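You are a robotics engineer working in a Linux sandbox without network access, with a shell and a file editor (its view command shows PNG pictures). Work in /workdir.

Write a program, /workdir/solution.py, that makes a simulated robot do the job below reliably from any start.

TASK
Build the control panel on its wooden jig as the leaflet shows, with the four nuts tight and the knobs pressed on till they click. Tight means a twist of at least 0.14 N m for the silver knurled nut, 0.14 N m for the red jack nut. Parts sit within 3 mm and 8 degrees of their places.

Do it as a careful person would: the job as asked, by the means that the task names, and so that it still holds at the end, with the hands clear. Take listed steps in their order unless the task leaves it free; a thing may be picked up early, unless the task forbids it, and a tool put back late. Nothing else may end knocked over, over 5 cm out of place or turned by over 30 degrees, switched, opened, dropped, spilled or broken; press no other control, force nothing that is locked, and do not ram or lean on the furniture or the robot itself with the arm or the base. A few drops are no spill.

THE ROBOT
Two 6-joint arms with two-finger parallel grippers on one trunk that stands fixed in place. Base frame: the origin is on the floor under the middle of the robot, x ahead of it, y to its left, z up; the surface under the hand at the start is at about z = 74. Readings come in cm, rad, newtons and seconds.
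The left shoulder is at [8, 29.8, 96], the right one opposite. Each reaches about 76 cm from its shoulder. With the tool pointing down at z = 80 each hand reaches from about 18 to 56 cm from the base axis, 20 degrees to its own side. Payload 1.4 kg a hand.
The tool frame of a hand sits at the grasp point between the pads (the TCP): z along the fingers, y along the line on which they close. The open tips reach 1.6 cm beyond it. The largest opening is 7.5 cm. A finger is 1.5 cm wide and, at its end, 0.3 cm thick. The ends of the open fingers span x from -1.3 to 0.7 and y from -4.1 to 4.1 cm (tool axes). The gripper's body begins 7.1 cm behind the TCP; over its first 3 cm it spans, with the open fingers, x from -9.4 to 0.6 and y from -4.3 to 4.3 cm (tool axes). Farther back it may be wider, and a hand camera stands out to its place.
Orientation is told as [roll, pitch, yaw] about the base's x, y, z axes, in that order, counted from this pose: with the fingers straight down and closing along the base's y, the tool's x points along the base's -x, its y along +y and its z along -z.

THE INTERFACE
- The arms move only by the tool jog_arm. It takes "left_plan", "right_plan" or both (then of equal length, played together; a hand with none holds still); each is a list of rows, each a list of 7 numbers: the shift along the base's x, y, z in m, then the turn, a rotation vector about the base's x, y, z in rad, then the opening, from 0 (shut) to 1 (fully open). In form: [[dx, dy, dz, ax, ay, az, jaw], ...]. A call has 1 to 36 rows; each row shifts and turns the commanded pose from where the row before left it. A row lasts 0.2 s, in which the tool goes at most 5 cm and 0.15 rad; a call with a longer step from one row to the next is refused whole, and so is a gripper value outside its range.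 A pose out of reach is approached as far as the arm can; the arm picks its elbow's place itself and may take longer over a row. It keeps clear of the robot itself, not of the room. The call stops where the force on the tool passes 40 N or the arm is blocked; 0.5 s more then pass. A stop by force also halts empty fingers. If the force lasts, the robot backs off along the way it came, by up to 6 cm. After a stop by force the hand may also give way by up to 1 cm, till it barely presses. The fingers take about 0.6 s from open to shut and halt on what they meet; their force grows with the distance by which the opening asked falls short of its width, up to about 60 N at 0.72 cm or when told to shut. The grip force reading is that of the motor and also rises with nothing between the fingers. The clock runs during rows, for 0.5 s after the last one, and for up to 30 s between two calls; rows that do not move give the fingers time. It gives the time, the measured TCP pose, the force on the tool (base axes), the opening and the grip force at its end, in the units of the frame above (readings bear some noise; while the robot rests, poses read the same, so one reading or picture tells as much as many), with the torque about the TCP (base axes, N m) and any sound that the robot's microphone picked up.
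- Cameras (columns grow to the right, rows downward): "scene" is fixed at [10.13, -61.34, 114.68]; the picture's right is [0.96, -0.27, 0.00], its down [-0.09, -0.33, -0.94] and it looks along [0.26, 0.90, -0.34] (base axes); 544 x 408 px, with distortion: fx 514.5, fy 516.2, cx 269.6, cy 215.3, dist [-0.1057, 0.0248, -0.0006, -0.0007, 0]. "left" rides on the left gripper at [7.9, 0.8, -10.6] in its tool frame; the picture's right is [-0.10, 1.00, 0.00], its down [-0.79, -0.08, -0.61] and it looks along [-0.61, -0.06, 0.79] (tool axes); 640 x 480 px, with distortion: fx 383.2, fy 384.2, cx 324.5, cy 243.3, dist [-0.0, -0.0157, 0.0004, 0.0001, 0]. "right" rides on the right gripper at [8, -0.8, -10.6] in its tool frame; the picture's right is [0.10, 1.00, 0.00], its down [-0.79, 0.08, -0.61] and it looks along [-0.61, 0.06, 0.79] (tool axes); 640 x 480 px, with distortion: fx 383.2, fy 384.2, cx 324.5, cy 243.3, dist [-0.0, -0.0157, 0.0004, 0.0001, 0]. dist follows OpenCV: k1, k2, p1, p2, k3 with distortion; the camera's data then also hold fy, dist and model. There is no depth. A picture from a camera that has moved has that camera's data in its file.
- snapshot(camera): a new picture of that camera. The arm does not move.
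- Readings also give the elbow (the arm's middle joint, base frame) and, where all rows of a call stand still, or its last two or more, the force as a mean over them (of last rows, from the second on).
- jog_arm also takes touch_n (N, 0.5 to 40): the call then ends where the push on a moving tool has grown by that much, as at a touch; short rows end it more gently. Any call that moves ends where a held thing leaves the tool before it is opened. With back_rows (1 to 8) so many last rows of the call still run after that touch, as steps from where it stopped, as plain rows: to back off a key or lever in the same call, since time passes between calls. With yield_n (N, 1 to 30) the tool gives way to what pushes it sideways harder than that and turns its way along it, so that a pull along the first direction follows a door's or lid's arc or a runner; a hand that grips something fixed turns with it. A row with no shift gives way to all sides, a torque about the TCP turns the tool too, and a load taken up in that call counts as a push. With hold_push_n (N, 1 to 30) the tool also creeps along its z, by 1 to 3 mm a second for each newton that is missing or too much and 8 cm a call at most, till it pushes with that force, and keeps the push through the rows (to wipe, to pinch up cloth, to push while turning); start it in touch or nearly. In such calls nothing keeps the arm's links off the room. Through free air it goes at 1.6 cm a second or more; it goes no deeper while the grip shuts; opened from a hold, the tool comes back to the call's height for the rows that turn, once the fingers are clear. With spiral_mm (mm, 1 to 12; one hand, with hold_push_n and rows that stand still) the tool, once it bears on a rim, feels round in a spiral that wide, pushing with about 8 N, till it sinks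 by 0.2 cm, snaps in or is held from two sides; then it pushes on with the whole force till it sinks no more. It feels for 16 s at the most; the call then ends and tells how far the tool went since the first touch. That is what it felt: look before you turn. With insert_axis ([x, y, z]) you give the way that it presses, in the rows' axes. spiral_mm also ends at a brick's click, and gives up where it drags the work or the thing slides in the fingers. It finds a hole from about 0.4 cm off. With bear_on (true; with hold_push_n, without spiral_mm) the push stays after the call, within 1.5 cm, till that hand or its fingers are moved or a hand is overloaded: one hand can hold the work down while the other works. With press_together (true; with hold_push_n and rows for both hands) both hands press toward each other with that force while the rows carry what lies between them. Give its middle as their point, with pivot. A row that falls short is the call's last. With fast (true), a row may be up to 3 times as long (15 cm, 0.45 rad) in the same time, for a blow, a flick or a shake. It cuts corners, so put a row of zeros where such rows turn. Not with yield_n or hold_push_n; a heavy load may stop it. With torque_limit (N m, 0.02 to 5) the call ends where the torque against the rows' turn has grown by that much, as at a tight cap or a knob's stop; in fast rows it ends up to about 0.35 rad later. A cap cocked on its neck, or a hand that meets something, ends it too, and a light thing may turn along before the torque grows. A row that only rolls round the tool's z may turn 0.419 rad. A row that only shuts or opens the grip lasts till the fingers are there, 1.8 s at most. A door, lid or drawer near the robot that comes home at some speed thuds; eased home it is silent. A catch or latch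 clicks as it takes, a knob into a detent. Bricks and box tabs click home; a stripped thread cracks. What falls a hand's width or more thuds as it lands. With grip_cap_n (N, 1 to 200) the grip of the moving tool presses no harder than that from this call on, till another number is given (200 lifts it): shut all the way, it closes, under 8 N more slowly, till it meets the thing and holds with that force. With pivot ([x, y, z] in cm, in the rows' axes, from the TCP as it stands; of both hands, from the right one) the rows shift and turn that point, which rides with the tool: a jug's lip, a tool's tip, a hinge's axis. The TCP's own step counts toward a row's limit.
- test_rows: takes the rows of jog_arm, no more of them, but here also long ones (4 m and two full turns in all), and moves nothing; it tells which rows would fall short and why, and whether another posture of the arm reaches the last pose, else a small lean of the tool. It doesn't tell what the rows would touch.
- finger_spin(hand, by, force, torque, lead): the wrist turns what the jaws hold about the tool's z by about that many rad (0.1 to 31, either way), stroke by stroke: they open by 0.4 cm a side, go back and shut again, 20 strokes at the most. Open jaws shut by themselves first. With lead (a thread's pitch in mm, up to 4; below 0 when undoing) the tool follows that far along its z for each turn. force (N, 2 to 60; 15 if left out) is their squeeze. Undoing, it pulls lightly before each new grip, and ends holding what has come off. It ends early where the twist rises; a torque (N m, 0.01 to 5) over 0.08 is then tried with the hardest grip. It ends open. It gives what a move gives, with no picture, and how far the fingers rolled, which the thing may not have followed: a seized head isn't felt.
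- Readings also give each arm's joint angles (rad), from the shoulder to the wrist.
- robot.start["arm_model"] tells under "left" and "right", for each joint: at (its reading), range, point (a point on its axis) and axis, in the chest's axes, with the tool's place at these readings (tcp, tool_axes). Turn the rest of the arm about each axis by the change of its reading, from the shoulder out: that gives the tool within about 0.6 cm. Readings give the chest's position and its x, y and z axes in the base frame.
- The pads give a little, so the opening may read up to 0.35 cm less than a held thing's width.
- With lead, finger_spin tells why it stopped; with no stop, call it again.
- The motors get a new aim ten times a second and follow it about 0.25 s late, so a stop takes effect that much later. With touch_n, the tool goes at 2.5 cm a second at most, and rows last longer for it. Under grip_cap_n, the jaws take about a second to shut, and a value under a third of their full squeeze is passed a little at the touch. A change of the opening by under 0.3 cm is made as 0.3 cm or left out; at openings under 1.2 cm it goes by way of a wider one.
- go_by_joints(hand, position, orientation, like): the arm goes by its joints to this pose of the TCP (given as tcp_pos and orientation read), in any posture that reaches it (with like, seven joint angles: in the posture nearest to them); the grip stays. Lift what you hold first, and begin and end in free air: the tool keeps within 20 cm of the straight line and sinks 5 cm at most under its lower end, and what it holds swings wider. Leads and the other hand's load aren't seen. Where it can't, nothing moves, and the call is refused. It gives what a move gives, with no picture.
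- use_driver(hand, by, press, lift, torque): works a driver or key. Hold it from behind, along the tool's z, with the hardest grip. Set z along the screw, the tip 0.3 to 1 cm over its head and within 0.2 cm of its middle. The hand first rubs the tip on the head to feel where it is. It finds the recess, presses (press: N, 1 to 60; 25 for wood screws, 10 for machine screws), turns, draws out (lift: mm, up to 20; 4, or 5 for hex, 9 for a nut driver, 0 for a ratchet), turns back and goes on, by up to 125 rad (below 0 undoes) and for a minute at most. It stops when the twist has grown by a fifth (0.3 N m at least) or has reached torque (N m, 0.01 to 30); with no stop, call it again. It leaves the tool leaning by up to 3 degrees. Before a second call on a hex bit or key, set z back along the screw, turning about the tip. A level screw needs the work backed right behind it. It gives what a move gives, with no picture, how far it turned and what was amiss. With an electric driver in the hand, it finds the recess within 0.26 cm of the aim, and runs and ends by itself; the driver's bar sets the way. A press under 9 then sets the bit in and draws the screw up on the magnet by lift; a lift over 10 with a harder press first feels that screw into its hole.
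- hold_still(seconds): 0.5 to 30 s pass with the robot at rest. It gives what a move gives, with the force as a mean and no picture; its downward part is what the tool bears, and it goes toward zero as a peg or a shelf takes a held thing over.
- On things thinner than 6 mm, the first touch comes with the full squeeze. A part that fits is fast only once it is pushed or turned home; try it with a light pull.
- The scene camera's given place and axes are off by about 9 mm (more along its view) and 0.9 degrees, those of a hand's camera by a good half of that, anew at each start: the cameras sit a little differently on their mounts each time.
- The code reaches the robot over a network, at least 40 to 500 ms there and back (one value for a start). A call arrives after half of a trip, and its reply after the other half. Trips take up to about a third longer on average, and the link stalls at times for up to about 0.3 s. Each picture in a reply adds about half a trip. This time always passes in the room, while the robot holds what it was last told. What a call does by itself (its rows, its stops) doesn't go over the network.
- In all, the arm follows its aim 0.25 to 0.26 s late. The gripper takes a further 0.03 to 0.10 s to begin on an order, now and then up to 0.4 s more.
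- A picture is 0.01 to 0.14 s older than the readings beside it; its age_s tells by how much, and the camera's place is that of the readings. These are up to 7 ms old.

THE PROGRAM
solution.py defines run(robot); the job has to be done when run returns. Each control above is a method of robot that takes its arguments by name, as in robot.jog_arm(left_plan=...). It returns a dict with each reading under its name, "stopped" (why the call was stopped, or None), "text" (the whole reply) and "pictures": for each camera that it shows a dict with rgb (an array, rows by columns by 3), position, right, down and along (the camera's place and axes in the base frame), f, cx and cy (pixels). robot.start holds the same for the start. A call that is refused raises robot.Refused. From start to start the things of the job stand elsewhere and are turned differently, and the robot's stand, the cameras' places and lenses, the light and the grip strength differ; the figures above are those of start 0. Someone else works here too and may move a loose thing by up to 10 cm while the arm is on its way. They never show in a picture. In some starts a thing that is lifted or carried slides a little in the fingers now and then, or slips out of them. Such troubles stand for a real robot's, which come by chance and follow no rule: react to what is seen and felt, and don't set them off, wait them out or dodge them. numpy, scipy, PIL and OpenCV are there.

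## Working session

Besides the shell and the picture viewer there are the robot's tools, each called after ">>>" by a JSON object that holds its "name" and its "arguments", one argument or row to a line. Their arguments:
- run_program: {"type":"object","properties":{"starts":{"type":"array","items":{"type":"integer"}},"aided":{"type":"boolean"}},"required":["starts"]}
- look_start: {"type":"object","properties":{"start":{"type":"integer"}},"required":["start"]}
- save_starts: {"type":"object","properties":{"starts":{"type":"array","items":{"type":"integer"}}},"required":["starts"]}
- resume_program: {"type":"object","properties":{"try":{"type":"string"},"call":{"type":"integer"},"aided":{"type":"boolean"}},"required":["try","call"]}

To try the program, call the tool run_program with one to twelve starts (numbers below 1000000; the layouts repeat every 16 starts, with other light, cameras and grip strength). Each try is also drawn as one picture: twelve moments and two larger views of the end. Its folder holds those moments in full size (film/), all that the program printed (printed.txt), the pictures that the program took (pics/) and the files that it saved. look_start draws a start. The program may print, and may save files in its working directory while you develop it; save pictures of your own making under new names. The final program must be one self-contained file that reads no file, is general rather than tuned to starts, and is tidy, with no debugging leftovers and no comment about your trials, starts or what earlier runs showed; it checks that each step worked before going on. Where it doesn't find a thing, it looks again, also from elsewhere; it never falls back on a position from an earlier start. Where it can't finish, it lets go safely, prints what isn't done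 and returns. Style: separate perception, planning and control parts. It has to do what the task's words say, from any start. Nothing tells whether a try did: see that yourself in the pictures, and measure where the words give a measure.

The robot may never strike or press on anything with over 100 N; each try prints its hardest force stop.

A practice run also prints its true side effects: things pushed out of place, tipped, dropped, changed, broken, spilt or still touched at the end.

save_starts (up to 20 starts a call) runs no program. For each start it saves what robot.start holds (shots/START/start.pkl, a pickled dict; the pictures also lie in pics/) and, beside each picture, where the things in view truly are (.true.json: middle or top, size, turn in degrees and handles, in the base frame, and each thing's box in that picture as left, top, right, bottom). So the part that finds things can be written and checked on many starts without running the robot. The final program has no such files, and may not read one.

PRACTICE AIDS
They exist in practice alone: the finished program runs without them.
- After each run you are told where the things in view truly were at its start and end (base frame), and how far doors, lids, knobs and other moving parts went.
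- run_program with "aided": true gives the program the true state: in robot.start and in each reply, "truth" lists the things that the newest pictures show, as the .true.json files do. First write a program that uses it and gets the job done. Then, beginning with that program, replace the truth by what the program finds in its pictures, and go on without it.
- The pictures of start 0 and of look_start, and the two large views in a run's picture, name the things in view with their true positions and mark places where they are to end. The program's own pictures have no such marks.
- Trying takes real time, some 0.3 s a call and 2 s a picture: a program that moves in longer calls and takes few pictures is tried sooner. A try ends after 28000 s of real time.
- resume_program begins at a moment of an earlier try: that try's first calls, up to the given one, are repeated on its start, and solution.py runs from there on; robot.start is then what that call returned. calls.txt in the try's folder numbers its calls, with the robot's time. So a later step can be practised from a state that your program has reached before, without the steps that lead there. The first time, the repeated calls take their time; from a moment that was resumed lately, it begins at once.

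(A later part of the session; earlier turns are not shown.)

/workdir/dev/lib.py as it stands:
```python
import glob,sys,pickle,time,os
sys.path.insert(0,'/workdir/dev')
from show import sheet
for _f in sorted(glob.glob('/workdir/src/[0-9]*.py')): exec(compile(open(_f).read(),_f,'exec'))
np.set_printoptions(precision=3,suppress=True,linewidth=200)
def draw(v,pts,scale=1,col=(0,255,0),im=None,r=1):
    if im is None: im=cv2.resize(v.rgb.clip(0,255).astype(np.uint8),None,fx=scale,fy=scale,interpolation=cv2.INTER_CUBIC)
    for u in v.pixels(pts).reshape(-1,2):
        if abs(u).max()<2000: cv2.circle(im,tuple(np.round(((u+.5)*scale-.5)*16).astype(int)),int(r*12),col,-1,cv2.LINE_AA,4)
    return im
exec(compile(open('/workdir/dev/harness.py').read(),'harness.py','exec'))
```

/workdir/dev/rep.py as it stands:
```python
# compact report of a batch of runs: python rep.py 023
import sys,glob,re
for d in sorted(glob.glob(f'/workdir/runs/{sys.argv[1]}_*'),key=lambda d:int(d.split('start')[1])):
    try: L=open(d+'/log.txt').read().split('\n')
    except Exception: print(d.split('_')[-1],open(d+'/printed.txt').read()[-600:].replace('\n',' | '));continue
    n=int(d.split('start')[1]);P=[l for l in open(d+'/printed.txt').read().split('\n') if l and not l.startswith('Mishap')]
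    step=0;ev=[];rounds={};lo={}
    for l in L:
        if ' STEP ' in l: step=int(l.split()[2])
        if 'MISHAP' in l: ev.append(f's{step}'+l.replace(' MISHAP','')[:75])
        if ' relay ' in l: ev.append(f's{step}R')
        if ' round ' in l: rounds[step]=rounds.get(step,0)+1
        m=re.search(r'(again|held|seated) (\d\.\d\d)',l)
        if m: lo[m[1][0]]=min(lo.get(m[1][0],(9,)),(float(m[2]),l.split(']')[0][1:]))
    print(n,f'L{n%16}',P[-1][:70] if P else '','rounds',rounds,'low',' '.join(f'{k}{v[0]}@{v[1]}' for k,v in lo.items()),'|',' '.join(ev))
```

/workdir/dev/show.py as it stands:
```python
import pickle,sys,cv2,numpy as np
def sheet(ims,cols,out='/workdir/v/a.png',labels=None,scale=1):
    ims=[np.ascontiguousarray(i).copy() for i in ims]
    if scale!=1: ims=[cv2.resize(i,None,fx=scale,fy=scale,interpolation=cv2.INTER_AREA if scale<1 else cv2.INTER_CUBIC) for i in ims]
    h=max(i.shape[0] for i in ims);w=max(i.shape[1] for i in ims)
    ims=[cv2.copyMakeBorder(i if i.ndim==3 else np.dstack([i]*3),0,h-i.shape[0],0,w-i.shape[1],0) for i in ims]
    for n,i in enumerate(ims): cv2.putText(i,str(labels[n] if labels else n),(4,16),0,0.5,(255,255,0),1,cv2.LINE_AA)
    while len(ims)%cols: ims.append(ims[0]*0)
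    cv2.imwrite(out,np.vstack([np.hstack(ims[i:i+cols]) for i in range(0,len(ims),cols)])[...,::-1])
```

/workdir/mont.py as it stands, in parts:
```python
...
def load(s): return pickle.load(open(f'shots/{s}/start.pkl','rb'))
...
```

>>> {"name": "run_program", "arguments": {
  "starts": [112,114,115,116,118,119,120,121,123,127],
  "aided": true
}}

```text
start 112: the program ran to its end; ended at 1566 s after 714 calls; force stops 0; side effects: none; picture: runs/024_start112/film.png
truly, at the start (base frame, cm): large volume potentiometer middle [27.7, 30.6, 75.8], turned -83.0 degrees; large volume potentiometer middle [32.5, 23.9, 75.8], turned -105.0 degrees; blue tone potentiometer middle [38.5, 29.6, 75.8], turned 72.0 degrees; black jack socket middle [41.3, 18.3, 75.0], turned 94.0 degrees; tapered control panel middle [25.3, 2.1, 74.8], turned -86.0 degrees; silver knurled nut middle [44.9, 7.7, 74.4], turned -10.0 degrees; silver knurled nut middle [32.4, -7.6, 74.4], turned -179.0 degrees; red jack nut middle [42.7, -10.7, 74.4], turned -179.0 degrees; black skirted knob middle [44.6, 12.7, 74.9], turned 166.0 degrees; black skirted knob middle [23.5, 23.9, 74.9], turned -32.0 degrees; black skirted knob middle [47.7, 26.2, 74.9], turned -9.0 degrees; steel pole piece middle [27.0, -18.0, 75.8], turned -90.0 degrees; steel pole piece middle [31.0, -18.0, 75.8], turned -90.0 degrees; steel pole piece middle [35.0, -18.0, 75.8], turned -90.0 degrees; steel pole piece middle [39.0, -18.0, 75.8], turned -90.0 degrees; steel pole piece middle [27.0, -22.0, 75.8], turned -90.0 degrees
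truly, at the end (base frame, cm): large volume potentiometer middle [33.4, 12.2, 77.7], turned -92.0 degrees; large volume potentiometer middle [33.4, 16.6, 77.7], turned -92.0 degrees; blue tone potentiometer middle [33.4, 7.8, 77.7], turned -93.0 degrees; black jack socket middle [33.4, 3.4, 76.9], turned -93.0 degrees; tapered control panel middle [34.0, 10.0, 77.4], turned -89.0 degrees; silver knurled nut middle [34.0, 12.1, 77.9], turned 1.0 degrees; silver knurled nut middle [33.9, 16.5, 77.9], turned -137.0 degrees; silver knurled nut middle [34.0, 7.7, 77.9], turned -10.0 degrees; red jack nut middle [34.1, 3.3, 77.9], turned 167.0 degrees; black skirted knob middle [34.0, 12.1, 79.4], turned 156.0 degrees; black skirted knob middle [33.9, 16.5, 79.4], turned 18.0 degrees; black skirted knob middle [34.0, 7.7, 79.4], turned 40.0 degrees; green pickup base middle [21.3, -35.5, 76.2], turned -90.0 degrees; grey bar magnet middle [27.5, -51.5, 74.4], turned -90.0 degrees; grey bar magnet middle [22.5, -51.5, 74.4], turned -90.0 degrees; short spreader middle [36.0, 55.8, 76.4], turned 0.0 degrees
Mishap: stopped in row 9 (left hand): the held thing left the tool; the commanded pose is now the measured one
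Mishap: the knob is no longer where it was
done 714

start 114: the program ran to its end; ended at 1651 s after 710 calls; force stops 0; side effects: none; picture: runs/024_start114/film.png
truly, at the start (base frame, cm): large volume potentiometer middle [54.8, 13.9, 75.8], turned 125.0 degrees; large volume potentiometer middle [39.3, 18.8, 75.8], turned 161.0 degrees; blue tone potentiometer middle [49.4, 23.4, 75.8], turned -155.0 degrees; black jack socket middle [49.1, 13.2, 75.0], turned -8.0 degrees; tapered control panel middle [32.0, 5.0, 75.1], turned -90.0 degrees; silver knurled nut middle [26.6, -4.0, 74.4], turned -92.0 degrees; silver knurled nut middle [48.7, -10.1, 74.4], turned -16.0 degrees; silver knurled nut middle [47.2, 18.6, 74.4], turned -70.0 degrees; red jack nut middle [37.9, 5.5, 74.4], turned 40.0 degrees; black skirted knob middle [52.3, -0.6, 74.9], turned 54.0 degrees; black skirted knob middle [32.7, 17.3, 74.9], turned -179.0 degrees; black skirted knob middle [57.6, 6.3, 74.9], turned -93.0 degrees; steel pole piece middle [37.0, -23.0, 75.8], turned -90.0 degrees; steel pole piece middle [41.0, -23.0, 75.8], turned -90.0 degrees; steel pole piece middle [37.0, -27.0, 75.8], turned -90.0 degrees; steel pole piece middle [45.0, -23.0, 75.8], turned -90.0 degrees
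truly, at the end (base frame, cm): large volume potentiometer middle [43.4, 7.2, 77.7], turned -92.0 degrees; large volume potentiometer middle [43.4, 11.6, 77.7], turned -92.0 degrees; blue tone potentiometer middle [43.5, 2.8, 77.7], turned -93.0 degrees; black jack socket middle [43.4, -1.6, 76.9], turned -93.0 degrees; tapered control panel middle [44.0, 4.9, 77.4], turned -89.0 degrees; silver knurled nut middle [44.0, 7.2, 77.9], turned -34.0 degrees; silver knurled nut middle [44.0, 2.7, 77.9], turned 10.0 degrees; silver knurled nut middle [44.0, 11.6, 77.9], turned -62.0 degrees; red jack nut middle [44.1, -1.7, 77.9], turned 39.0 degrees; black skirted knob middle [44.0, 2.7, 79.4], turned 64.0 degrees; black skirted knob middle [44.0, 11.6, 79.4], turned -179.0 degrees; black skirted knob middle [44.0, 7.2, 79.4], turned -73.0 degrees; green pickup base middle [31.3, -40.5, 76.2], turned -90.0 degrees; grey bar magnet middle [32.5, -56.5, 74.4], turned -90.0 degrees; steel pole piece middle [37.0, -27.0, 75.8], turned -90.0 degrees; grey bar magnet middle [37.5, -56.5, 74.4], turned -90.0 degrees
Mishap: the jack socket is no longer where it was
done 710

start 115: the program ran to its end; ended at 1893 s after 918 calls; force stops 0; side effects: none; picture: runs/024_start115/film.png
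truly, at the start (base frame, cm): large volume potentiometer middle [52.7, 6.1, 75.8], turned 16.0 degrees; large volume potentiometer middle [33.6, 7.1, 75.8], turned -55.0 degrees; blue tone potentiometer middle [58.9, -7.8, 75.8], turned 53.0 degrees; black jack socket middle [47.4, -23.5, 75.0], turned -172.0 degrees; tapered control panel middle [35.9, -14.7, 74.7], turned -85.0 degrees; silver knurled nut middle [28.7, 0.8, 74.4], turned -7.0 degrees; silver knurled nut middle [27.8, -22.6, 74.4], turned 11.0 degrees; silver knurled nut middle [52.3, -6.4, 74.4], turned -44.0 degrees; red jack nut middle [33.8, -1.7, 74.4], turned -20.0 degrees; black skirted knob middle [51.3, -1.2, 74.9], turned -22.0 degrees; black skirted knob middle [28.1, -27.9, 74.9], turned -126.0 degrees; black skirted knob middle [47.7, -30.2, 74.9], turned -158.0 degrees; steel pole piece middle [37.0, -38.0, 75.8], turned -90.0 degrees; steel pole piece middle [41.0, -38.0, 75.8], turned -90.0 degrees; steel pole piece middle [45.0, -38.0, 75.8], turned -90.0 degrees; steel pole piece middle [37.0, -42.0, 75.8], turned -90.0 degrees
truly, at the end (base frame, cm): large volume potentiometer middle [43.4, -7.8, 77.7], turned -92.0 degrees; large volume potentiometer middle [43.4, -3.4, 77.7], turned -91.0 degrees; blue tone potentiometer middle [43.5, -12.2, 77.7], turned -92.0 degrees; black jack socket middle [43.4, -16.6, 76.9], turned -93.0 degrees; tapered control panel middle [44.0, -10.0, 77.4], turned -89.0 degrees; silver knurled nut middle [44.1, -12.2, 77.9], turned -24.0 degrees; silver knurled nut middle [44.0, -7.8, 77.9], turned 57.0 degrees; red jack nut middle [44.1, -16.7, 77.9], turned -72.0 degrees; black skirted knob middle [44.1, -12.2, 79.4], turned -33.0 degrees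; black skirted knob middle [44.0, -7.8, 79.4], turned -105.0 degrees; black skirted knob middle [43.9, -3.4, 79.4], turned -118.0 degrees; steel pole piece middle [37.0, -42.0, 75.8], turned -90.0 degrees; steel pole piece middle [37.0, -38.0, 75.8], turned -90.0 degrees; steel pole piece middle [41.0, -42.0, 75.8], turned -90.0 degrees; steel pole piece middle [41.0, -38.0, 75.8], turned -90.0 degrees; green pickup base middle [31.3, -55.5, 76.2], turned -90.0 degrees
Mishap: the fingers missed the plate
Mishap: the fingers missed the plate
Mishap: the fingers missed the plate
Mishap: the fingers missed the plate
Mishap: stopped in row 1 (right hand): the held thing left the tool; the commanded pose is now the measured one
Mishap: the nut isn't on its thread
done 918

start 116: the program ran to its end; ended at 1827 s after 745 calls; force stops 0; side effects: none; picture: runs/024_start116/film.png
truly, at the start (base frame, cm): large volume potentiometer middle [54.8, 8.5, 75.8], turned 37.0 degrees; large volume potentiometer middle [53.0, -2.3, 75.8], turned 115.0 degrees; blue tone potentiometer middle [26.1, 12.2, 75.8], turned 53.0 degrees; black jack socket middle [46.3, 8.0, 75.0], turned 94.0 degrees; tapered control panel middle [27.0, -5.0, 75.1], turned -90.0 degrees; silver knurled nut middle [26.6, -29.3, 74.4], turned -9.0 degrees; silver knurled nut middle [37.4, 8.3, 74.4], turned 117.0 degrees; silver knurled nut middle [33.0, -13.0, 74.4], turned 169.0 degrees; red jack nut middle [26.3, -17.1, 74.4], turned 23.0 degrees; black skirted knob middle [48.4, -12.2, 74.9], turned -22.0 degrees; black skirted knob middle [45.6, -17.7, 74.9], turned -170.0 degrees; black skirted knob middle [32.7, -4.6, 74.9], turned 137.0 degrees; steel pole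 piece middle [32.0, -33.0, 75.8], turned -90.0 degrees; steel pole piece middle [36.0, -33.0, 75.8], turned -90.0 degrees; steel pole piece middle [40.0, -33.0, 75.8], turned -90.0 degrees; steel pole piece middle [44.0, -33.0, 75.8], turned -90.0 degrees
truly, at the end (base frame, cm): large volume potentiometer middle [38.4, 1.6, 77.7], turned -92.0 degrees; blue tone potentiometer middle [38.5, -7.2, 77.7], turned -92.0 degrees; black jack socket middle [38.4, -11.6, 76.9], turned -93.0 degrees; tapered control panel middle [39.0, -5.0, 77.4], turned -90.0 degrees; silver knurled nut middle [38.9, 1.6, 77.9], turned 40.0 degrees; silver knurled nut middle [39.0, -7.2, 77.9], turned -159.0 degrees; red jack nut middle [39.1, -11.7, 77.9], turned 17.0 degrees; black skirted knob middle [39.0, -7.2, 79.4], turned 172.0 degrees; steel pole piece middle [32.0, -37.0, 75.8], turned -90.0 degrees; green pickup base middle [26.3, -50.5, 76.2], turned -90.0 degrees; steel pole piece middle [32.0, -33.0, 75.8], turned -90.0 degrees; steel pole piece middle [36.0, -37.0, 75.8], turned -90.0 degrees; short spreader middle [41.0, 40.8, 76.4], turned 0.0 degrees; steel pole piece middle [36.0, -33.0, 75.8], turned -90.0 degrees; steel pole piece middle [40.0, -37.0, 75.8], turned -90.0 degrees; steel pole piece middle [40.0, -33.0, 75.8], turned -90.0 degrees
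Mishap: the volume potentiometer is no longer where it was
Mishap: the fingers missed the silver nut
done 745

start 118: the program ran to its end; ended at 1400 s after 720 calls; force stops 0; side effects: none; picture: runs/024_start118/film.png
truly, at the start (base frame, cm): large volume potentiometer middle [59.1, 9.5, 75.8], turned 139.0 degrees; large volume potentiometer middle [35.9, 20.3, 75.8], turned -171.0 degrees; blue tone potentiometer middle [60.1, -4.4, 75.8], turned -53.0 degrees; black jack socket middle [48.3, 12.0, 75.0], turned 140.0 degrees; tapered control panel middle [37.0, 0.0, 75.1], turned -90.0 degrees; silver knurled nut middle [42.0, -9.6, 74.4], turned -102.0 degrees; silver knurled nut middle [33.1, -4.0, 74.4], turned 34.0 degrees; silver knurled nut middle [41.5, -21.7, 74.4], turned -137.0 degrees; red jack nut middle [53.5, 8.6, 74.4], turned -150.0 degrees; black skirted knob middle [54.3, -4.3, 74.9], turned -75.0 degrees; black skirted knob middle [40.8, -14.9, 74.9], turned 73.0 degrees; black skirted knob middle [56.4, -13.5, 74.9], turned -35.0 degrees; green pickup base middle [36.3, -45.5, 76.2], turned -90.0 degrees; steel pole piece middle [42.0, -32.0, 75.8], turned -90.0 degrees; grey bar magnet middle [37.5, -61.5, 74.4], turned -90.0 degrees; steel pole piece middle [42.0, -28.0, 75.8], turned -90.0 degrees
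truly, at the end (base frame, cm): large volume potentiometer middle [48.4, 2.2, 77.7], turned -92.0 degrees; large volume potentiometer middle [48.3, 6.6, 77.7], turned -92.0 degrees; blue tone potentiometer middle [48.5, -2.2, 77.7], turned -92.0 degrees; black jack socket middle [48.4, -6.6, 76.9], turned -93.0 degrees; tapered control panel middle [49.0, -0.1, 77.4], turned -89.0 degrees; silver knurled nut middle [49.0, 2.2, 77.9], turned -116.0 degrees; silver knurled nut middle [48.9, 6.6, 77.9], turned -31.0 degrees; silver knurled nut middle [49.0, -2.2, 77.9], turned -155.0 degrees; red jack nut middle [49.0, -6.6, 77.9], turned 143.0 degrees; black skirted knob middle [49.0, -2.2, 79.4], turned -45.0 degrees; black skirted knob middle [48.9, 6.6, 79.4], turned 93.0 degrees; black skirted knob middle [49.0, 2.2, 79.4], turned -15.0 degrees; green pickup base middle [36.3, -45.5, 76.2], turned -90.0 degrees; steel pole piece middle [42.0, -32.0, 75.8], turned -90.0 degrees; steel pole piece middle [42.0, -28.0, 75.8], turned -90.0 degrees; steel pole piece middle [46.0, -28.0, 75.8], turned -90.0 degrees
done 720

start 119: the program ran to its end; ended at 1876 s after 895 calls; force stops 0; side effects: none; picture: runs/024_start119/film.png
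truly, at the start (base frame, cm): large volume potentiometer middle [55.5, 1.6, 75.8], turned -78.0 degrees; large volume potentiometer middle [33.8, 3.6, 75.8], turned -1.0 degrees; blue tone potentiometer middle [42.6, 4.0, 75.8], turned -148.0 degrees; black jack socket middle [53.2, 6.9, 75.0], turned 156.0 degrees; tapered control panel middle [32.0, -11.7, 74.1], turned -91.0 degrees; silver knurled nut middle [41.4, -22.6, 74.4], turned 117.0 degrees; silver knurled nut middle [50.3, -20.5, 74.4], turned -100.0 degrees; silver knurled nut middle [42.9, -31.1, 74.4], turned 58.0 degrees; red jack nut middle [49.3, -2.0, 74.4], turned 128.0 degrees; black skirted knob middle [34.3, 9.7, 74.9], turned -175.0 degrees; black skirted knob middle [49.3, -28.0, 74.9], turned -122.0 degrees; black skirted knob middle [43.8, -16.3, 74.9], turned 175.0 degrees; steel pole piece middle [32.0, -38.0, 75.8], turned -90.0 degrees; steel pole piece middle [36.0, -38.0, 75.8], turned -90.0 degrees; steel pole piece middle [40.0, -38.0, 75.8], turned -90.0 degrees; steel pole piece middle [44.0, -38.0, 75.8], turned -90.0 degrees
truly, at the end (base frame, cm): large volume potentiometer middle [38.4, -7.8, 77.7], turned -91.0 degrees; large volume potentiometer middle [38.3, -3.4, 77.7], turned -91.0 degrees; blue tone potentiometer middle [38.4, -12.2, 77.7], turned -92.0 degrees; black jack socket middle [38.3, -16.6, 76.9], turned -93.0 degrees; tapered control panel middle [39.0, -10.1, 77.4], turned -90.0 degrees; silver knurled nut middle [39.0, -7.9, 77.9], turned -149.0 degrees; silver knurled nut middle [38.9, -12.2, 77.9], turned 127.0 degrees; red jack nut middle [39.0, -16.7, 77.9], turned -116.0 degrees; black skirted knob middle [38.9, -3.4, 79.4], turned -86.0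 degrees; black skirted knob middle [38.9, -12.2, 79.4], turned -165.0 degrees; steel pole piece middle [32.0, -42.0, 75.8], turned -90.0 degrees; steel pole piece middle [32.0, -38.0, 75.8], turned -90.0 degrees; steel pole piece middle [36.0, -42.0, 75.8], turned -90.0 degrees; steel pole piece middle [36.0, -38.0, 75.8], turned -90.0 degrees; steel pole piece middle [40.0, -42.0, 75.8], turned -90.0 degrees; steel pole piece middle [40.0, -38.0, 75.8], turned -90.0 degrees
Mishap: stopped in row 25 (left hand): the held thing left the tool; the commanded pose is now the measured one
Mishap: the nut isn't on its thread
Mishap: the nut isn't on its thread
Mishap: stopped in row 9 (right hand): the held thing left the tool; the commanded pose is now the measured one
Mishap: the nut isn't on its thread
done 895

start 120: the program ran to its end; ended at 1517 s after 668 calls; force stops 0; side effects: none; picture: runs/024_start120/film.png
truly, at the start (base frame, cm): large volume potentiometer middle [43.5, 8.6, 75.8], turned 128.0 degrees; large volume potentiometer middle [51.1, 0.6, 75.8], turned -91.0 degrees; blue tone potentiometer middle [51.4, -8.4, 75.8], turned 172.0 degrees; black jack socket middle [35.6, 3.1, 75.0], turned -85.0 degrees; tapered control panel middle [28.5, -9.0, 74.8], turned -82.0 degrees; silver knurled nut middle [39.7, -20.5, 74.4], turned -70.0 degrees; silver knurled nut middle [56.8, -20.6, 74.4], turned 145.0 degrees; silver knurled nut middle [32.1, -31.2, 74.4], turned 98.0 degrees; red jack nut middle [35.6, -14.0, 74.4], turned 154.0 degrees; black skirted knob middle [37.8, -8.2, 74.9], turned -171.0 degrees; black skirted knob middle [57.3, -13.8, 74.9], turned 172.0 degrees; black skirted knob middle [48.0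, -27.3, 74.9], turned 163.0 degrees; steel pole piece middle [37.0, -33.0, 75.8], turned -90.0 degrees; steel pole piece middle [41.0, -33.0, 75.8], turned -90.0 degrees; steel pole piece middle [37.0, -37.0, 75.8], turned -90.0 degrees; steel pole piece middle [45.0, -33.0, 75.8], turned -90.0 degrees
truly, at the end (base frame, cm): large volume potentiometer middle [43.5, -2.8, 77.7], turned -92.0 degrees; large volume potentiometer middle [43.4, 1.6, 77.7], turned -92.0 degrees; blue tone potentiometer middle [43.5, -7.2, 77.7], turned -93.0 degrees; black jack socket middle [43.4, -11.6, 76.9], turned -93.0 degrees; tapered control panel middle [44.0, -5.1, 77.4], turned -89.0 degrees; silver knurled nut middle [44.0, 1.6, 77.9], turned -148.0 degrees; silver knurled nut middle [44.1, -7.2, 77.9], turned 109.0 degrees; silver knurled nut middle [44.0, -2.8, 77.9], turned 160.0 degrees; red jack nut middle [44.1, -11.6, 77.9], turned -170.0 degrees; black skirted knob middle [44.1, -7.2, 79.4], turned -140.0 degrees; black skirted knob middle [44.0, 1.6, 79.4], turned -168.0 degrees; black skirted knob middle [44.0, -2.8, 79.4], turned -167.0 degrees; green pickup base middle [31.3, -50.5, 76.2], turned -90.0 degrees; steel pole piece middle [37.0, -37.0, 75.8], turned -90.0 degrees; steel pole piece middle [37.0, -33.0, 75.8], turned -90.0 degrees; steel pole piece middle [41.0, -37.0, 75.8], turned -90.0 degrees
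Mishap: the knob is no longer where it was
done 668

start 121: the program ran to its end; ended at 1310 s after 640 calls; force stops 0; side effects: none; picture: runs/024_start121/film.png
truly, at the start (base frame, cm): large volume potentiometer middle [50.8, -2.0, 75.8], turned -89.0 degrees; large volume potentiometer middle [40.4, 12.7, 75.8], turned 138.0 degrees; blue tone potentiometer middle [28.2, 14.3, 75.8], turned 147.0 degrees; black jack socket middle [45.5, 9.3, 75.0], turned -20.0 degrees; tapered control panel middle [27.2, -1.5, 75.1], turned -92.0 degrees; silver knurled nut middle [38.9, -20.2, 74.4], turned 52.0 degrees; silver knurled nut middle [22.3, -25.6, 74.4], turned 153.0 degrees; silver knurled nut middle [44.0, -1.5, 74.4], turned -7.0 degrees; red jack nut middle [34.1, -16.5, 74.4], turned -115.0 degrees; black skirted knob middle [52.8, 4.8, 74.9], turned 130.0 degrees; black skirted knob middle [45.2, -25.7, 74.9], turned -68.0 degrees; black skirted knob middle [44.2, -17.2, 74.9], turned -105.0 degrees; short spreader middle [41.0, 40.8, 76.4], turned 0.0 degrees; wide neck block middle [45.0, 51.0, 77.6], turned -90.0 degrees; bent mahogany rib middle [51.0, 49.0, 76.7], turned -90.0 degrees; steel pole piece middle [32.0, -33.0, 75.8], turned -90.0 degrees
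truly, at the end (base frame, cm): large volume potentiometer middle [38.4, 1.6, 77.7], turned -91.0 degrees; large volume potentiometer middle [38.4, -2.8, 77.7], turned -92.0 degrees; blue tone potentiometer middle [38.4, -7.2, 77.7], turned -92.0 degrees; black jack socket middle [38.3, -11.6, 76.9], turned -93.0 degrees; tapered control panel middle [38.9, -5.0, 77.4], turned -89.0 degrees; silver knurled nut middle [39.0, -7.3, 77.9], turned 110.0 degrees; silver knurled nut middle [39.0, -2.8, 77.9], turned 59.0 degrees; red jack nut middle [39.0, -11.7, 77.9], turned 13.0 degrees; black skirted knob middle [39.0, -2.8, 79.4], turned 110.0 degrees; black skirted knob middle [38.9, 1.6, 79.4], turned -28.0 degrees; black skirted knob middle [39.0, -7.3, 79.4], turned -105.0 degrees; steel pole piece middle [32.0, -37.0, 75.8], turned -90.0 degrees; green pickup base middle [26.3, -50.5, 76.2], turned -90.0 degrees; steel pole piece middle [32.0, -33.0, 75.8], turned -90.0 degrees; steel pole piece middle [36.0, -37.0, 75.8], turned -90.0 degrees; steel pole piece middle [36.0, -33.0, 75.8], turned -90.0 degrees
done 640

start 123: the program ran to its end; ended at 814 s after 351 calls; force stops 8, the hardest at 53 N; side effects: pu base is still touched; picture: runs/024_start123/film.png
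truly, at the start (base frame, cm): large volume potentiometer middle [45.3, 1.7, 75.8], turned -101.0 degrees; large volume potentiometer middle [27.7, 5.2, 75.8], turned 166.0 degrees; blue tone potentiometer middle [35.4, 2.3, 75.8], turned 124.0 degrees; black jack socket middle [37.2, 7.7, 75.0], turned -98.0 degrees; tapered control panel middle [24.6, -10.2, 75.1], turned -94.0 degrees; silver knurled nut middle [42.2, -22.6, 74.4], turned -146.0 degrees; silver knurled nut middle [41.5, -12.4, 74.4], turned -39.0 degrees; red jack nut middle [25.5, -16.9, 74.4], turned 146.0 degrees; black skirted knob middle [34.3, -28.6, 74.9], turned 142.0 degrees; black skirted knob middle [24.0, -24.6, 74.9], turned -109.0 degrees; black skirted knob middle [44.1, -32.5, 74.9], turned -117.0 degrees; steel pole piece middle [31.0, -38.0, 75.8], turned -90.0 degrees; steel pole piece middle [35.0, -38.0, 75.8], turned -90.0 degrees; steel pole piece middle [39.0, -38.0, 75.8], turned -90.0 degrees; steel pole piece middle [31.0, -42.0, 75.8], turned -90.0 degrees; steel pole piece middle [35.0, -42.0, 75.8], turned -90.0 degrees
truly, at the end (base frame, cm): large volume potentiometer middle [33.4, -7.8, 77.7], turned -90.0 degrees; large volume potentiometer middle [33.5, -3.4, 77.7], turned -90.0 degrees; blue tone potentiometer middle [33.4, -12.2, 77.7], turned -90.0 degrees; black jack socket middle [31.1, 9.0, 75.0], turned -99.0 degrees; tapered control panel middle [24.6, -10.2, 75.1], turned -94.0 degrees; silver knurled nut middle [42.2, -22.6, 74.4], turned -146.0 degrees; black skirted knob middle [24.0, -24.6, 74.9], turned -109.0 degrees; black skirted knob middle [44.1, -32.5, 74.9], turned -117.0 degrees; green pickup base middle [17.9, -56.7, 76.8], turned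 -91.0 degrees; grey bar magnet middle [22.5, -71.5, 74.4], turned -90.0 degrees; grey bar magnet middle [27.5, -71.5, 74.4], turned -90.0 degrees; short spreader middle [36.0, 35.8, 76.4], turned 0.0 degrees; wide neck block middle [40.0, 46.0, 77.6], turned -90.0 degrees; wound coil middle [34.0, -72.0, 74.7], turned -90.0 degrees; bent mahogany rib middle [46.0, 44.0, 76.7], turned -90.0 degrees; wound coil middle [40.0, -72.0, 74.7], turned -90.0 degrees
Mishap: the jack socket is no longer where it was
Mishap: the fingers missed the jack socket
Mishap: the hand has no free way
Mishap: the hand has no free way
Mishap: the hand has no free way
Mishap: the hand has no free way
Mishap: stopped in row 36 (right hand): the force on the tool passed its limit at 42 N (the readings are from after the stop); the commanded pose is now the measured one
Mishap: stopped in row 2 (right hand): the force on the tool passed its limit at 46 N (the readings are from after the stop); the commanded pose is now the measured one
Mishap: stopped in row 2 (right hand): the force on the tool passed its limit at 45 N (the readings are from after the stop); the commanded pose is now the measured one
Mishap: stopped in row 3 (right hand): the force on the tool passed its limit at 45 N (the readings are from after the stop); the commanded pose is now the measured one
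Mishap: stopped in row 3 (right hand): the force on the tool passed its limit at 53 N (the readings are from after the stop); the commanded pose is now the measured one
Mishap: stopped in row 2 (right hand): the force on the tool passed its limit at 44 N (the readings are from after the stop); the commanded pose is now the measured one
Mishap: stopped in row 2 (right hand): the force on the tool passed its limit at 44 N (the readings are from after the stop); the commanded pose is now the measured one
Mishap: stopped in row 3 (right hand): the force on the tool passed its limit at 46 N (the readings are from after the stop); the commanded pose is now the measured one
FAILED jack socket in pocket 4 351

start 127: the program ran to its end; ended at 1420 s after 701 calls; force stops 0; side effects: none; picture: runs/024_start127/film.png
truly, at the start (base frame, cm): large volume potentiometer middle [26.6, 16.2, 75.8], turned 27.0 degrees; large volume potentiometer middle [34.8, 18.0, 75.8], turned -22.0 degrees; blue tone potentiometer middle [18.9, 24.6, 75.8], turned 140.0 degrees; black jack socket middle [45.4, 13.2, 75.0], turned 140.0 degrees; tapered control panel middle [18.9, 11.7, 74.9], turned -80.0 degrees; silver knurled nut middle [35.0, -13.1, 74.4], turned -174.0 degrees; silver knurled nut middle [27.3, 0.0, 74.4], turned 28.0 degrees; silver knurled nut middle [27.1, 9.8, 74.4], turned 132.0 degrees; red jack nut middle [39.9, 9.7, 74.4], turned 133.0 degrees; black skirted knob middle [44.0, -10.5, 74.9], turned -76.0 degrees; black skirted knob middle [41.7, -3.7, 74.9], turned 47.0 degrees; black skirted knob middle [32.1, -7.7, 74.9], turned -84.0 degrees; steel pole piece middle [31.0, -23.0, 75.8], turned -90.0 degrees; steel pole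 piece middle [35.0, -23.0, 75.8], turned -90.0 degrees; steel pole piece middle [27.0, -23.0, 75.8], turned -90.0 degrees; steel pole piece middle [39.0, -23.0, 75.8], turned -90.0 degrees
truly, at the end (base frame, cm): large volume potentiometer middle [33.4, 7.2, 77.7], turned -92.0 degrees; large volume potentiometer middle [33.3, 11.6, 77.7], turned -92.0 degrees; blue tone potentiometer middle [33.5, 2.8, 77.7], turned -93.0 degrees; black jack socket middle [33.4, -1.6, 76.9], turned -92.0 degrees; tapered control panel middle [34.0, 5.0, 77.4], turned -89.0 degrees; silver knurled nut middle [34.0, 2.8, 77.9], turned 179.0 degrees; red jack nut middle [34.0, -1.6, 77.9], turned 128.0 degrees; black skirted knob middle [34.0, 2.8, 79.4], turned -76.0 degrees; black skirted knob middle [33.9, 11.6, 79.4], turned -44.0 degrees; black skirted knob middle [33.9, 7.2, 79.4], turned -53.0 degrees; green pickup base middle [21.3, -40.5, 76.2], turned -90.0 degrees; short spreader middle [36.0, 50.8, 76.4], turned 0.0 degrees; steel pole piece middle [27.0, -27.0, 75.8], turned -90.0 degrees; steel pole piece middle [31.0, -27.0, 75.8], turned -90.0 degrees; grey bar magnet middle [27.5, -56.5, 74.4], turned -90.0 degrees; grey bar magnet middle [22.5, -56.5, 74.4], turned -90.0 degrees
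Mishap: the silver nut is no longer where it was
done 701
```

```bash
cd /workdir; python dev/rep.py 024
```

```text
112 L0 done 714 rounds {} low a0.0@632 h0.6@359 s0.1@637 | s1[109] stopped in row 9 (left hand): the held thing left the tool; the comma s4R s4R s10[634] the knob is no longer where it was
114 L2 done 710 rounds {} low a0.0@142 h0.63@333 s0.18@150 | s3[144] the jack socket is no longer where it was s8R
115 L3 done 918 rounds {} low a0.76@576 h0.66@691 s0.14@271 | s2R s4R s4[183] the fingers missed the plate s4R s4[226] the fingers missed the plate s4R s4[268] the fingers missed the plate s4R s4[312] the fingers missed the plate s4R s4[351] stopped in row 1 (right hand): the held thing left the tool; the comm s4R s5[523] the nut isn't on its thread
116 L4 done 745 rounds {9: 1} low a0.06@77 s0.14@447 h0.67@499 | s0[79] the volume potentiometer is no longer where it was s7R s7[440] the fingers missed the silver nut s7R
118 L6 done 720 rounds {9: 1} low a0.8@320 h0.63@337 s0.66@542 | s1R s3R s8R
119 L7 done 895 rounds {11: 1} low a0.76@869 h0.62@748 s0.12@207 | s1R s3R s4R s4[202] stopped in row 25 (left hand): the held thing left the tool; the comm s5[355] the nut isn't on its thread s6[499] the nut isn't on its thread s7[560] stopped in row 9 (right hand): the held thing left the tool; the comm s7[688] the nut isn't on its thread
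120 L8 done 668 rounds {} low a0.0@612 h0.63@402 s0.16@619 | s4R s11[614] the knob is no longer where it was
121 L9 done 640 rounds {2: 1, 10: 1} low a0.81@565 h0.71@496 s0.76@487 | 
123 L11 FAILED jack socket in pocket 4 351 rounds {} low a0.0@159 h0.7@104 s0.0@240 | s3[162] the jack socket is no longer where it was s3[237] the fingers missed the jack socket s3[251] the hand has no free way s3[271] the hand has no free way s3[298] the hand has no free way s3[310] the hand has no free way s3[337] stopped in row 36 (right hand): the force on the tool passed its limi s3[339] stopped in row 2 (right hand): the force on the tool passed its limit s3[341] stopped in row 2 (right hand): the force on the tool passed its limit s3[343] stopped in row 3 (right hand): the force on the tool passed its limit s3[345] stopped in row 3 (right hand): the force on the tool passed its limit s3[347] stopped in row 2 (right hand): the force on the tool passed its limit s3[349] stopped in row 2 (right hand): the force on the tool passed its limit s3[351] stopped in row 3 (right hand): the force on the tool passed its limit
127 L15 done 701 rounds {} low a0.0@216 h0.7@265 s0.14@223 | s2R s4R s4R s5[218] the silver nut is no longer where it was
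```

```bash
cd /workdir/runs; cat > ../dev/show.sh <<'E'
#!/bin/sh
awk -F'[][]' -v a=$2 -v b=$3 '$2>=a && $2<=b' /workdir/runs/$1/log.txt | cut -c1-${4:-150}; echo
E
chmod +x ../dev/show.sh; ../dev/show.sh 024_start123 150 275 190; cd ..; cat > dev/cal.py <<'E'
from lib import *
for f in sorted(glob.glob(f'/workdir/runs/{sys.argv[1]}/ck_*'),key=lambda x:int(x.split('_')[-1][:-4]))[-2:]:
    b=pickle.load(open(f,'rb'));print(f.split('/')[-1],[(a.side,len(a.calibration.sightings),a.calibration.values[:6].round(2)) for a in b.arms])
E
cd dev; python cal.py 024_start123
```

```text
[153]   load z-0.70 (0.01 0.01 0.12)(-0 -0 -0) F(-0 1 1) M-0.01 o2.27
[156]  seated 0.82 (0.03 0.02 0.07)(0 -1 0) jig 1 err(0.0 0.0 0.1)0
[156] STEP 3 cpu 37
[156] pick jack socket (4.8 17.6 -2.5) right cost 1.0 yaw 12 tilt 10 out(0.0 0.0 4.5)
[159]  again 0.00 (0.00 0.00 0.00) jig 0 err(6.1 -1.3 0.0)1
[162]  again 0.01 (-0.02 -0.02 -0.00) jig 1 err(6.1 -1.3 0.0)1
[162] MISHAP the jack socket is no longer where it was
[166]  seated 0.30 (-0.09 0.03 0.11)(-0 -2 -0) jig 1 err(2.1 -25.5 2.1)9
[168]  seated 0.31 (-0.09 -0.08 -0.03)(2 -2 -0) jig 1 err(2.1 -25.6 1.9)9
[170]  seated 0.29 (-0.08 -0.08 -0.07)(2 -1 0) jig 1 err(2.1 -25.6 1.9)9
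[212] survey pla(-8 -0) sil(9 -13) kno(11 -23) kno(1 -19) sil(8 -2) kno(-9 -15) jac(-1 19)
[212] pick jack socket (-1.3 18.8 -2.5) right cost 0.9 yaw 11 tilt 5 out(0.0 0.0 4.5)
[214]  again 0.00 (0.00 0.00 0.00) jig 0 err(-0.0 -0.0 0.0)0
[217]  again 0.85 (-0.01 0.01 -0.00) jig 1 err(-0.0 -0.0 0.0)0
[234]  down (-19.53 -71.02 15.28) F(0 0 -1) M-0.03 o3.16
[235]  shut F(0 -0 0) M-0.02 o0.00
[236]  shut F(-0 -0 -0) M-0.02 o0.00
[237] MISHAP the fingers missed the jack socket
[240]  seated 0.00 (0.00 0.00 0.00)(0 0 0) jig 0 err(2.2 -25.5 1.9)9
[243]  seated 0.00 (0.00 0.00 0.00)(0 0 0) jig 0 err(2.2 -25.5 1.9)9
[245]  seated 0.00 (0.00 0.00 0.00)(0 0 0) jig 0 err(2.2 -25.5 1.9)9
[251] MISHAP the hand has no free way
[255]  seated 0.00 (0.00 0.00 0.00)(0 0 0) jig 0 err(2.2 -25.5 1.9)9
[258]  seated 0.00 (0.00 0.00 0.00)(0 0 0) jig 0 err(2.2 -25.5 1.9)9
[260]  seated 0.00 (0.00 0.00 0.00)(0 0 0) jig 0 err(2.2 -25.5 1.9)9
[271] MISHAP the hand has no free way
[275]  seated 0.00 (0.00 0.00 0.00)(0 0 0) jig 0 err(2.2 -25.5 1.9)9

ck_156.pkl [('left', 24, array([ 32.5 , -10.42,  76.1 ,  -0.01,   0.02,  -0.  ])), ('right', 19, array([33.5 , -9.64, 76.45,  0.01,  0.02,  0.01]))]
ck_337.pkl [('left', 30, array([ 32.47, -10.38,  76.14,  -0.01,   0.02,  -0.  ])), ('right', 23, array([33.48, -9.66, 76.46,  0.01,  0.02,  0.01]))]
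```

```bash
cd /workdir; wc -l src/*.py; cat dev/build.sh; cat dev/sol_dev.py; cat dev/show.sh; ls runs | tail -15
```

```text
  146 src/10_geometry.py
  135 src/20_arm_model.py
  125 src/30_things.py
  282 src/40_views.py
   59 src/45_parts.py
  226 src/50_search.py
  131 src/60_planning.py
  245 src/65_grips.py
  154 src/70_arm.py
   99 src/80_skills.py
  156 src/85_handling.py
  234 src/90_job.py
 1992 total
#!/bin/sh
cat /workdir/src/[0-9]*.py > /workdir/solution.py && python -c "import ast;ast.parse(open('/workdir/solution.py').read())" && wc -l /workdir/solution.py
import sys; sys.path.insert(0,'/workdir/dev')
import trace_ as T
def run(robot): T.main(robot)
#!/bin/sh
awk -F'[][]' -v a=$2 -v b=$3 '$2>=a && $2<=b' /workdir/runs/$1/log.txt | cut -c1-${4:-150}; echo
023_start110
023_start111
023_start96
023_start97
023_start99
024_start112
024_start114
024_start115
024_start116
024_start118
024_start119
024_start120
024_start121
024_start123
024_start127
```

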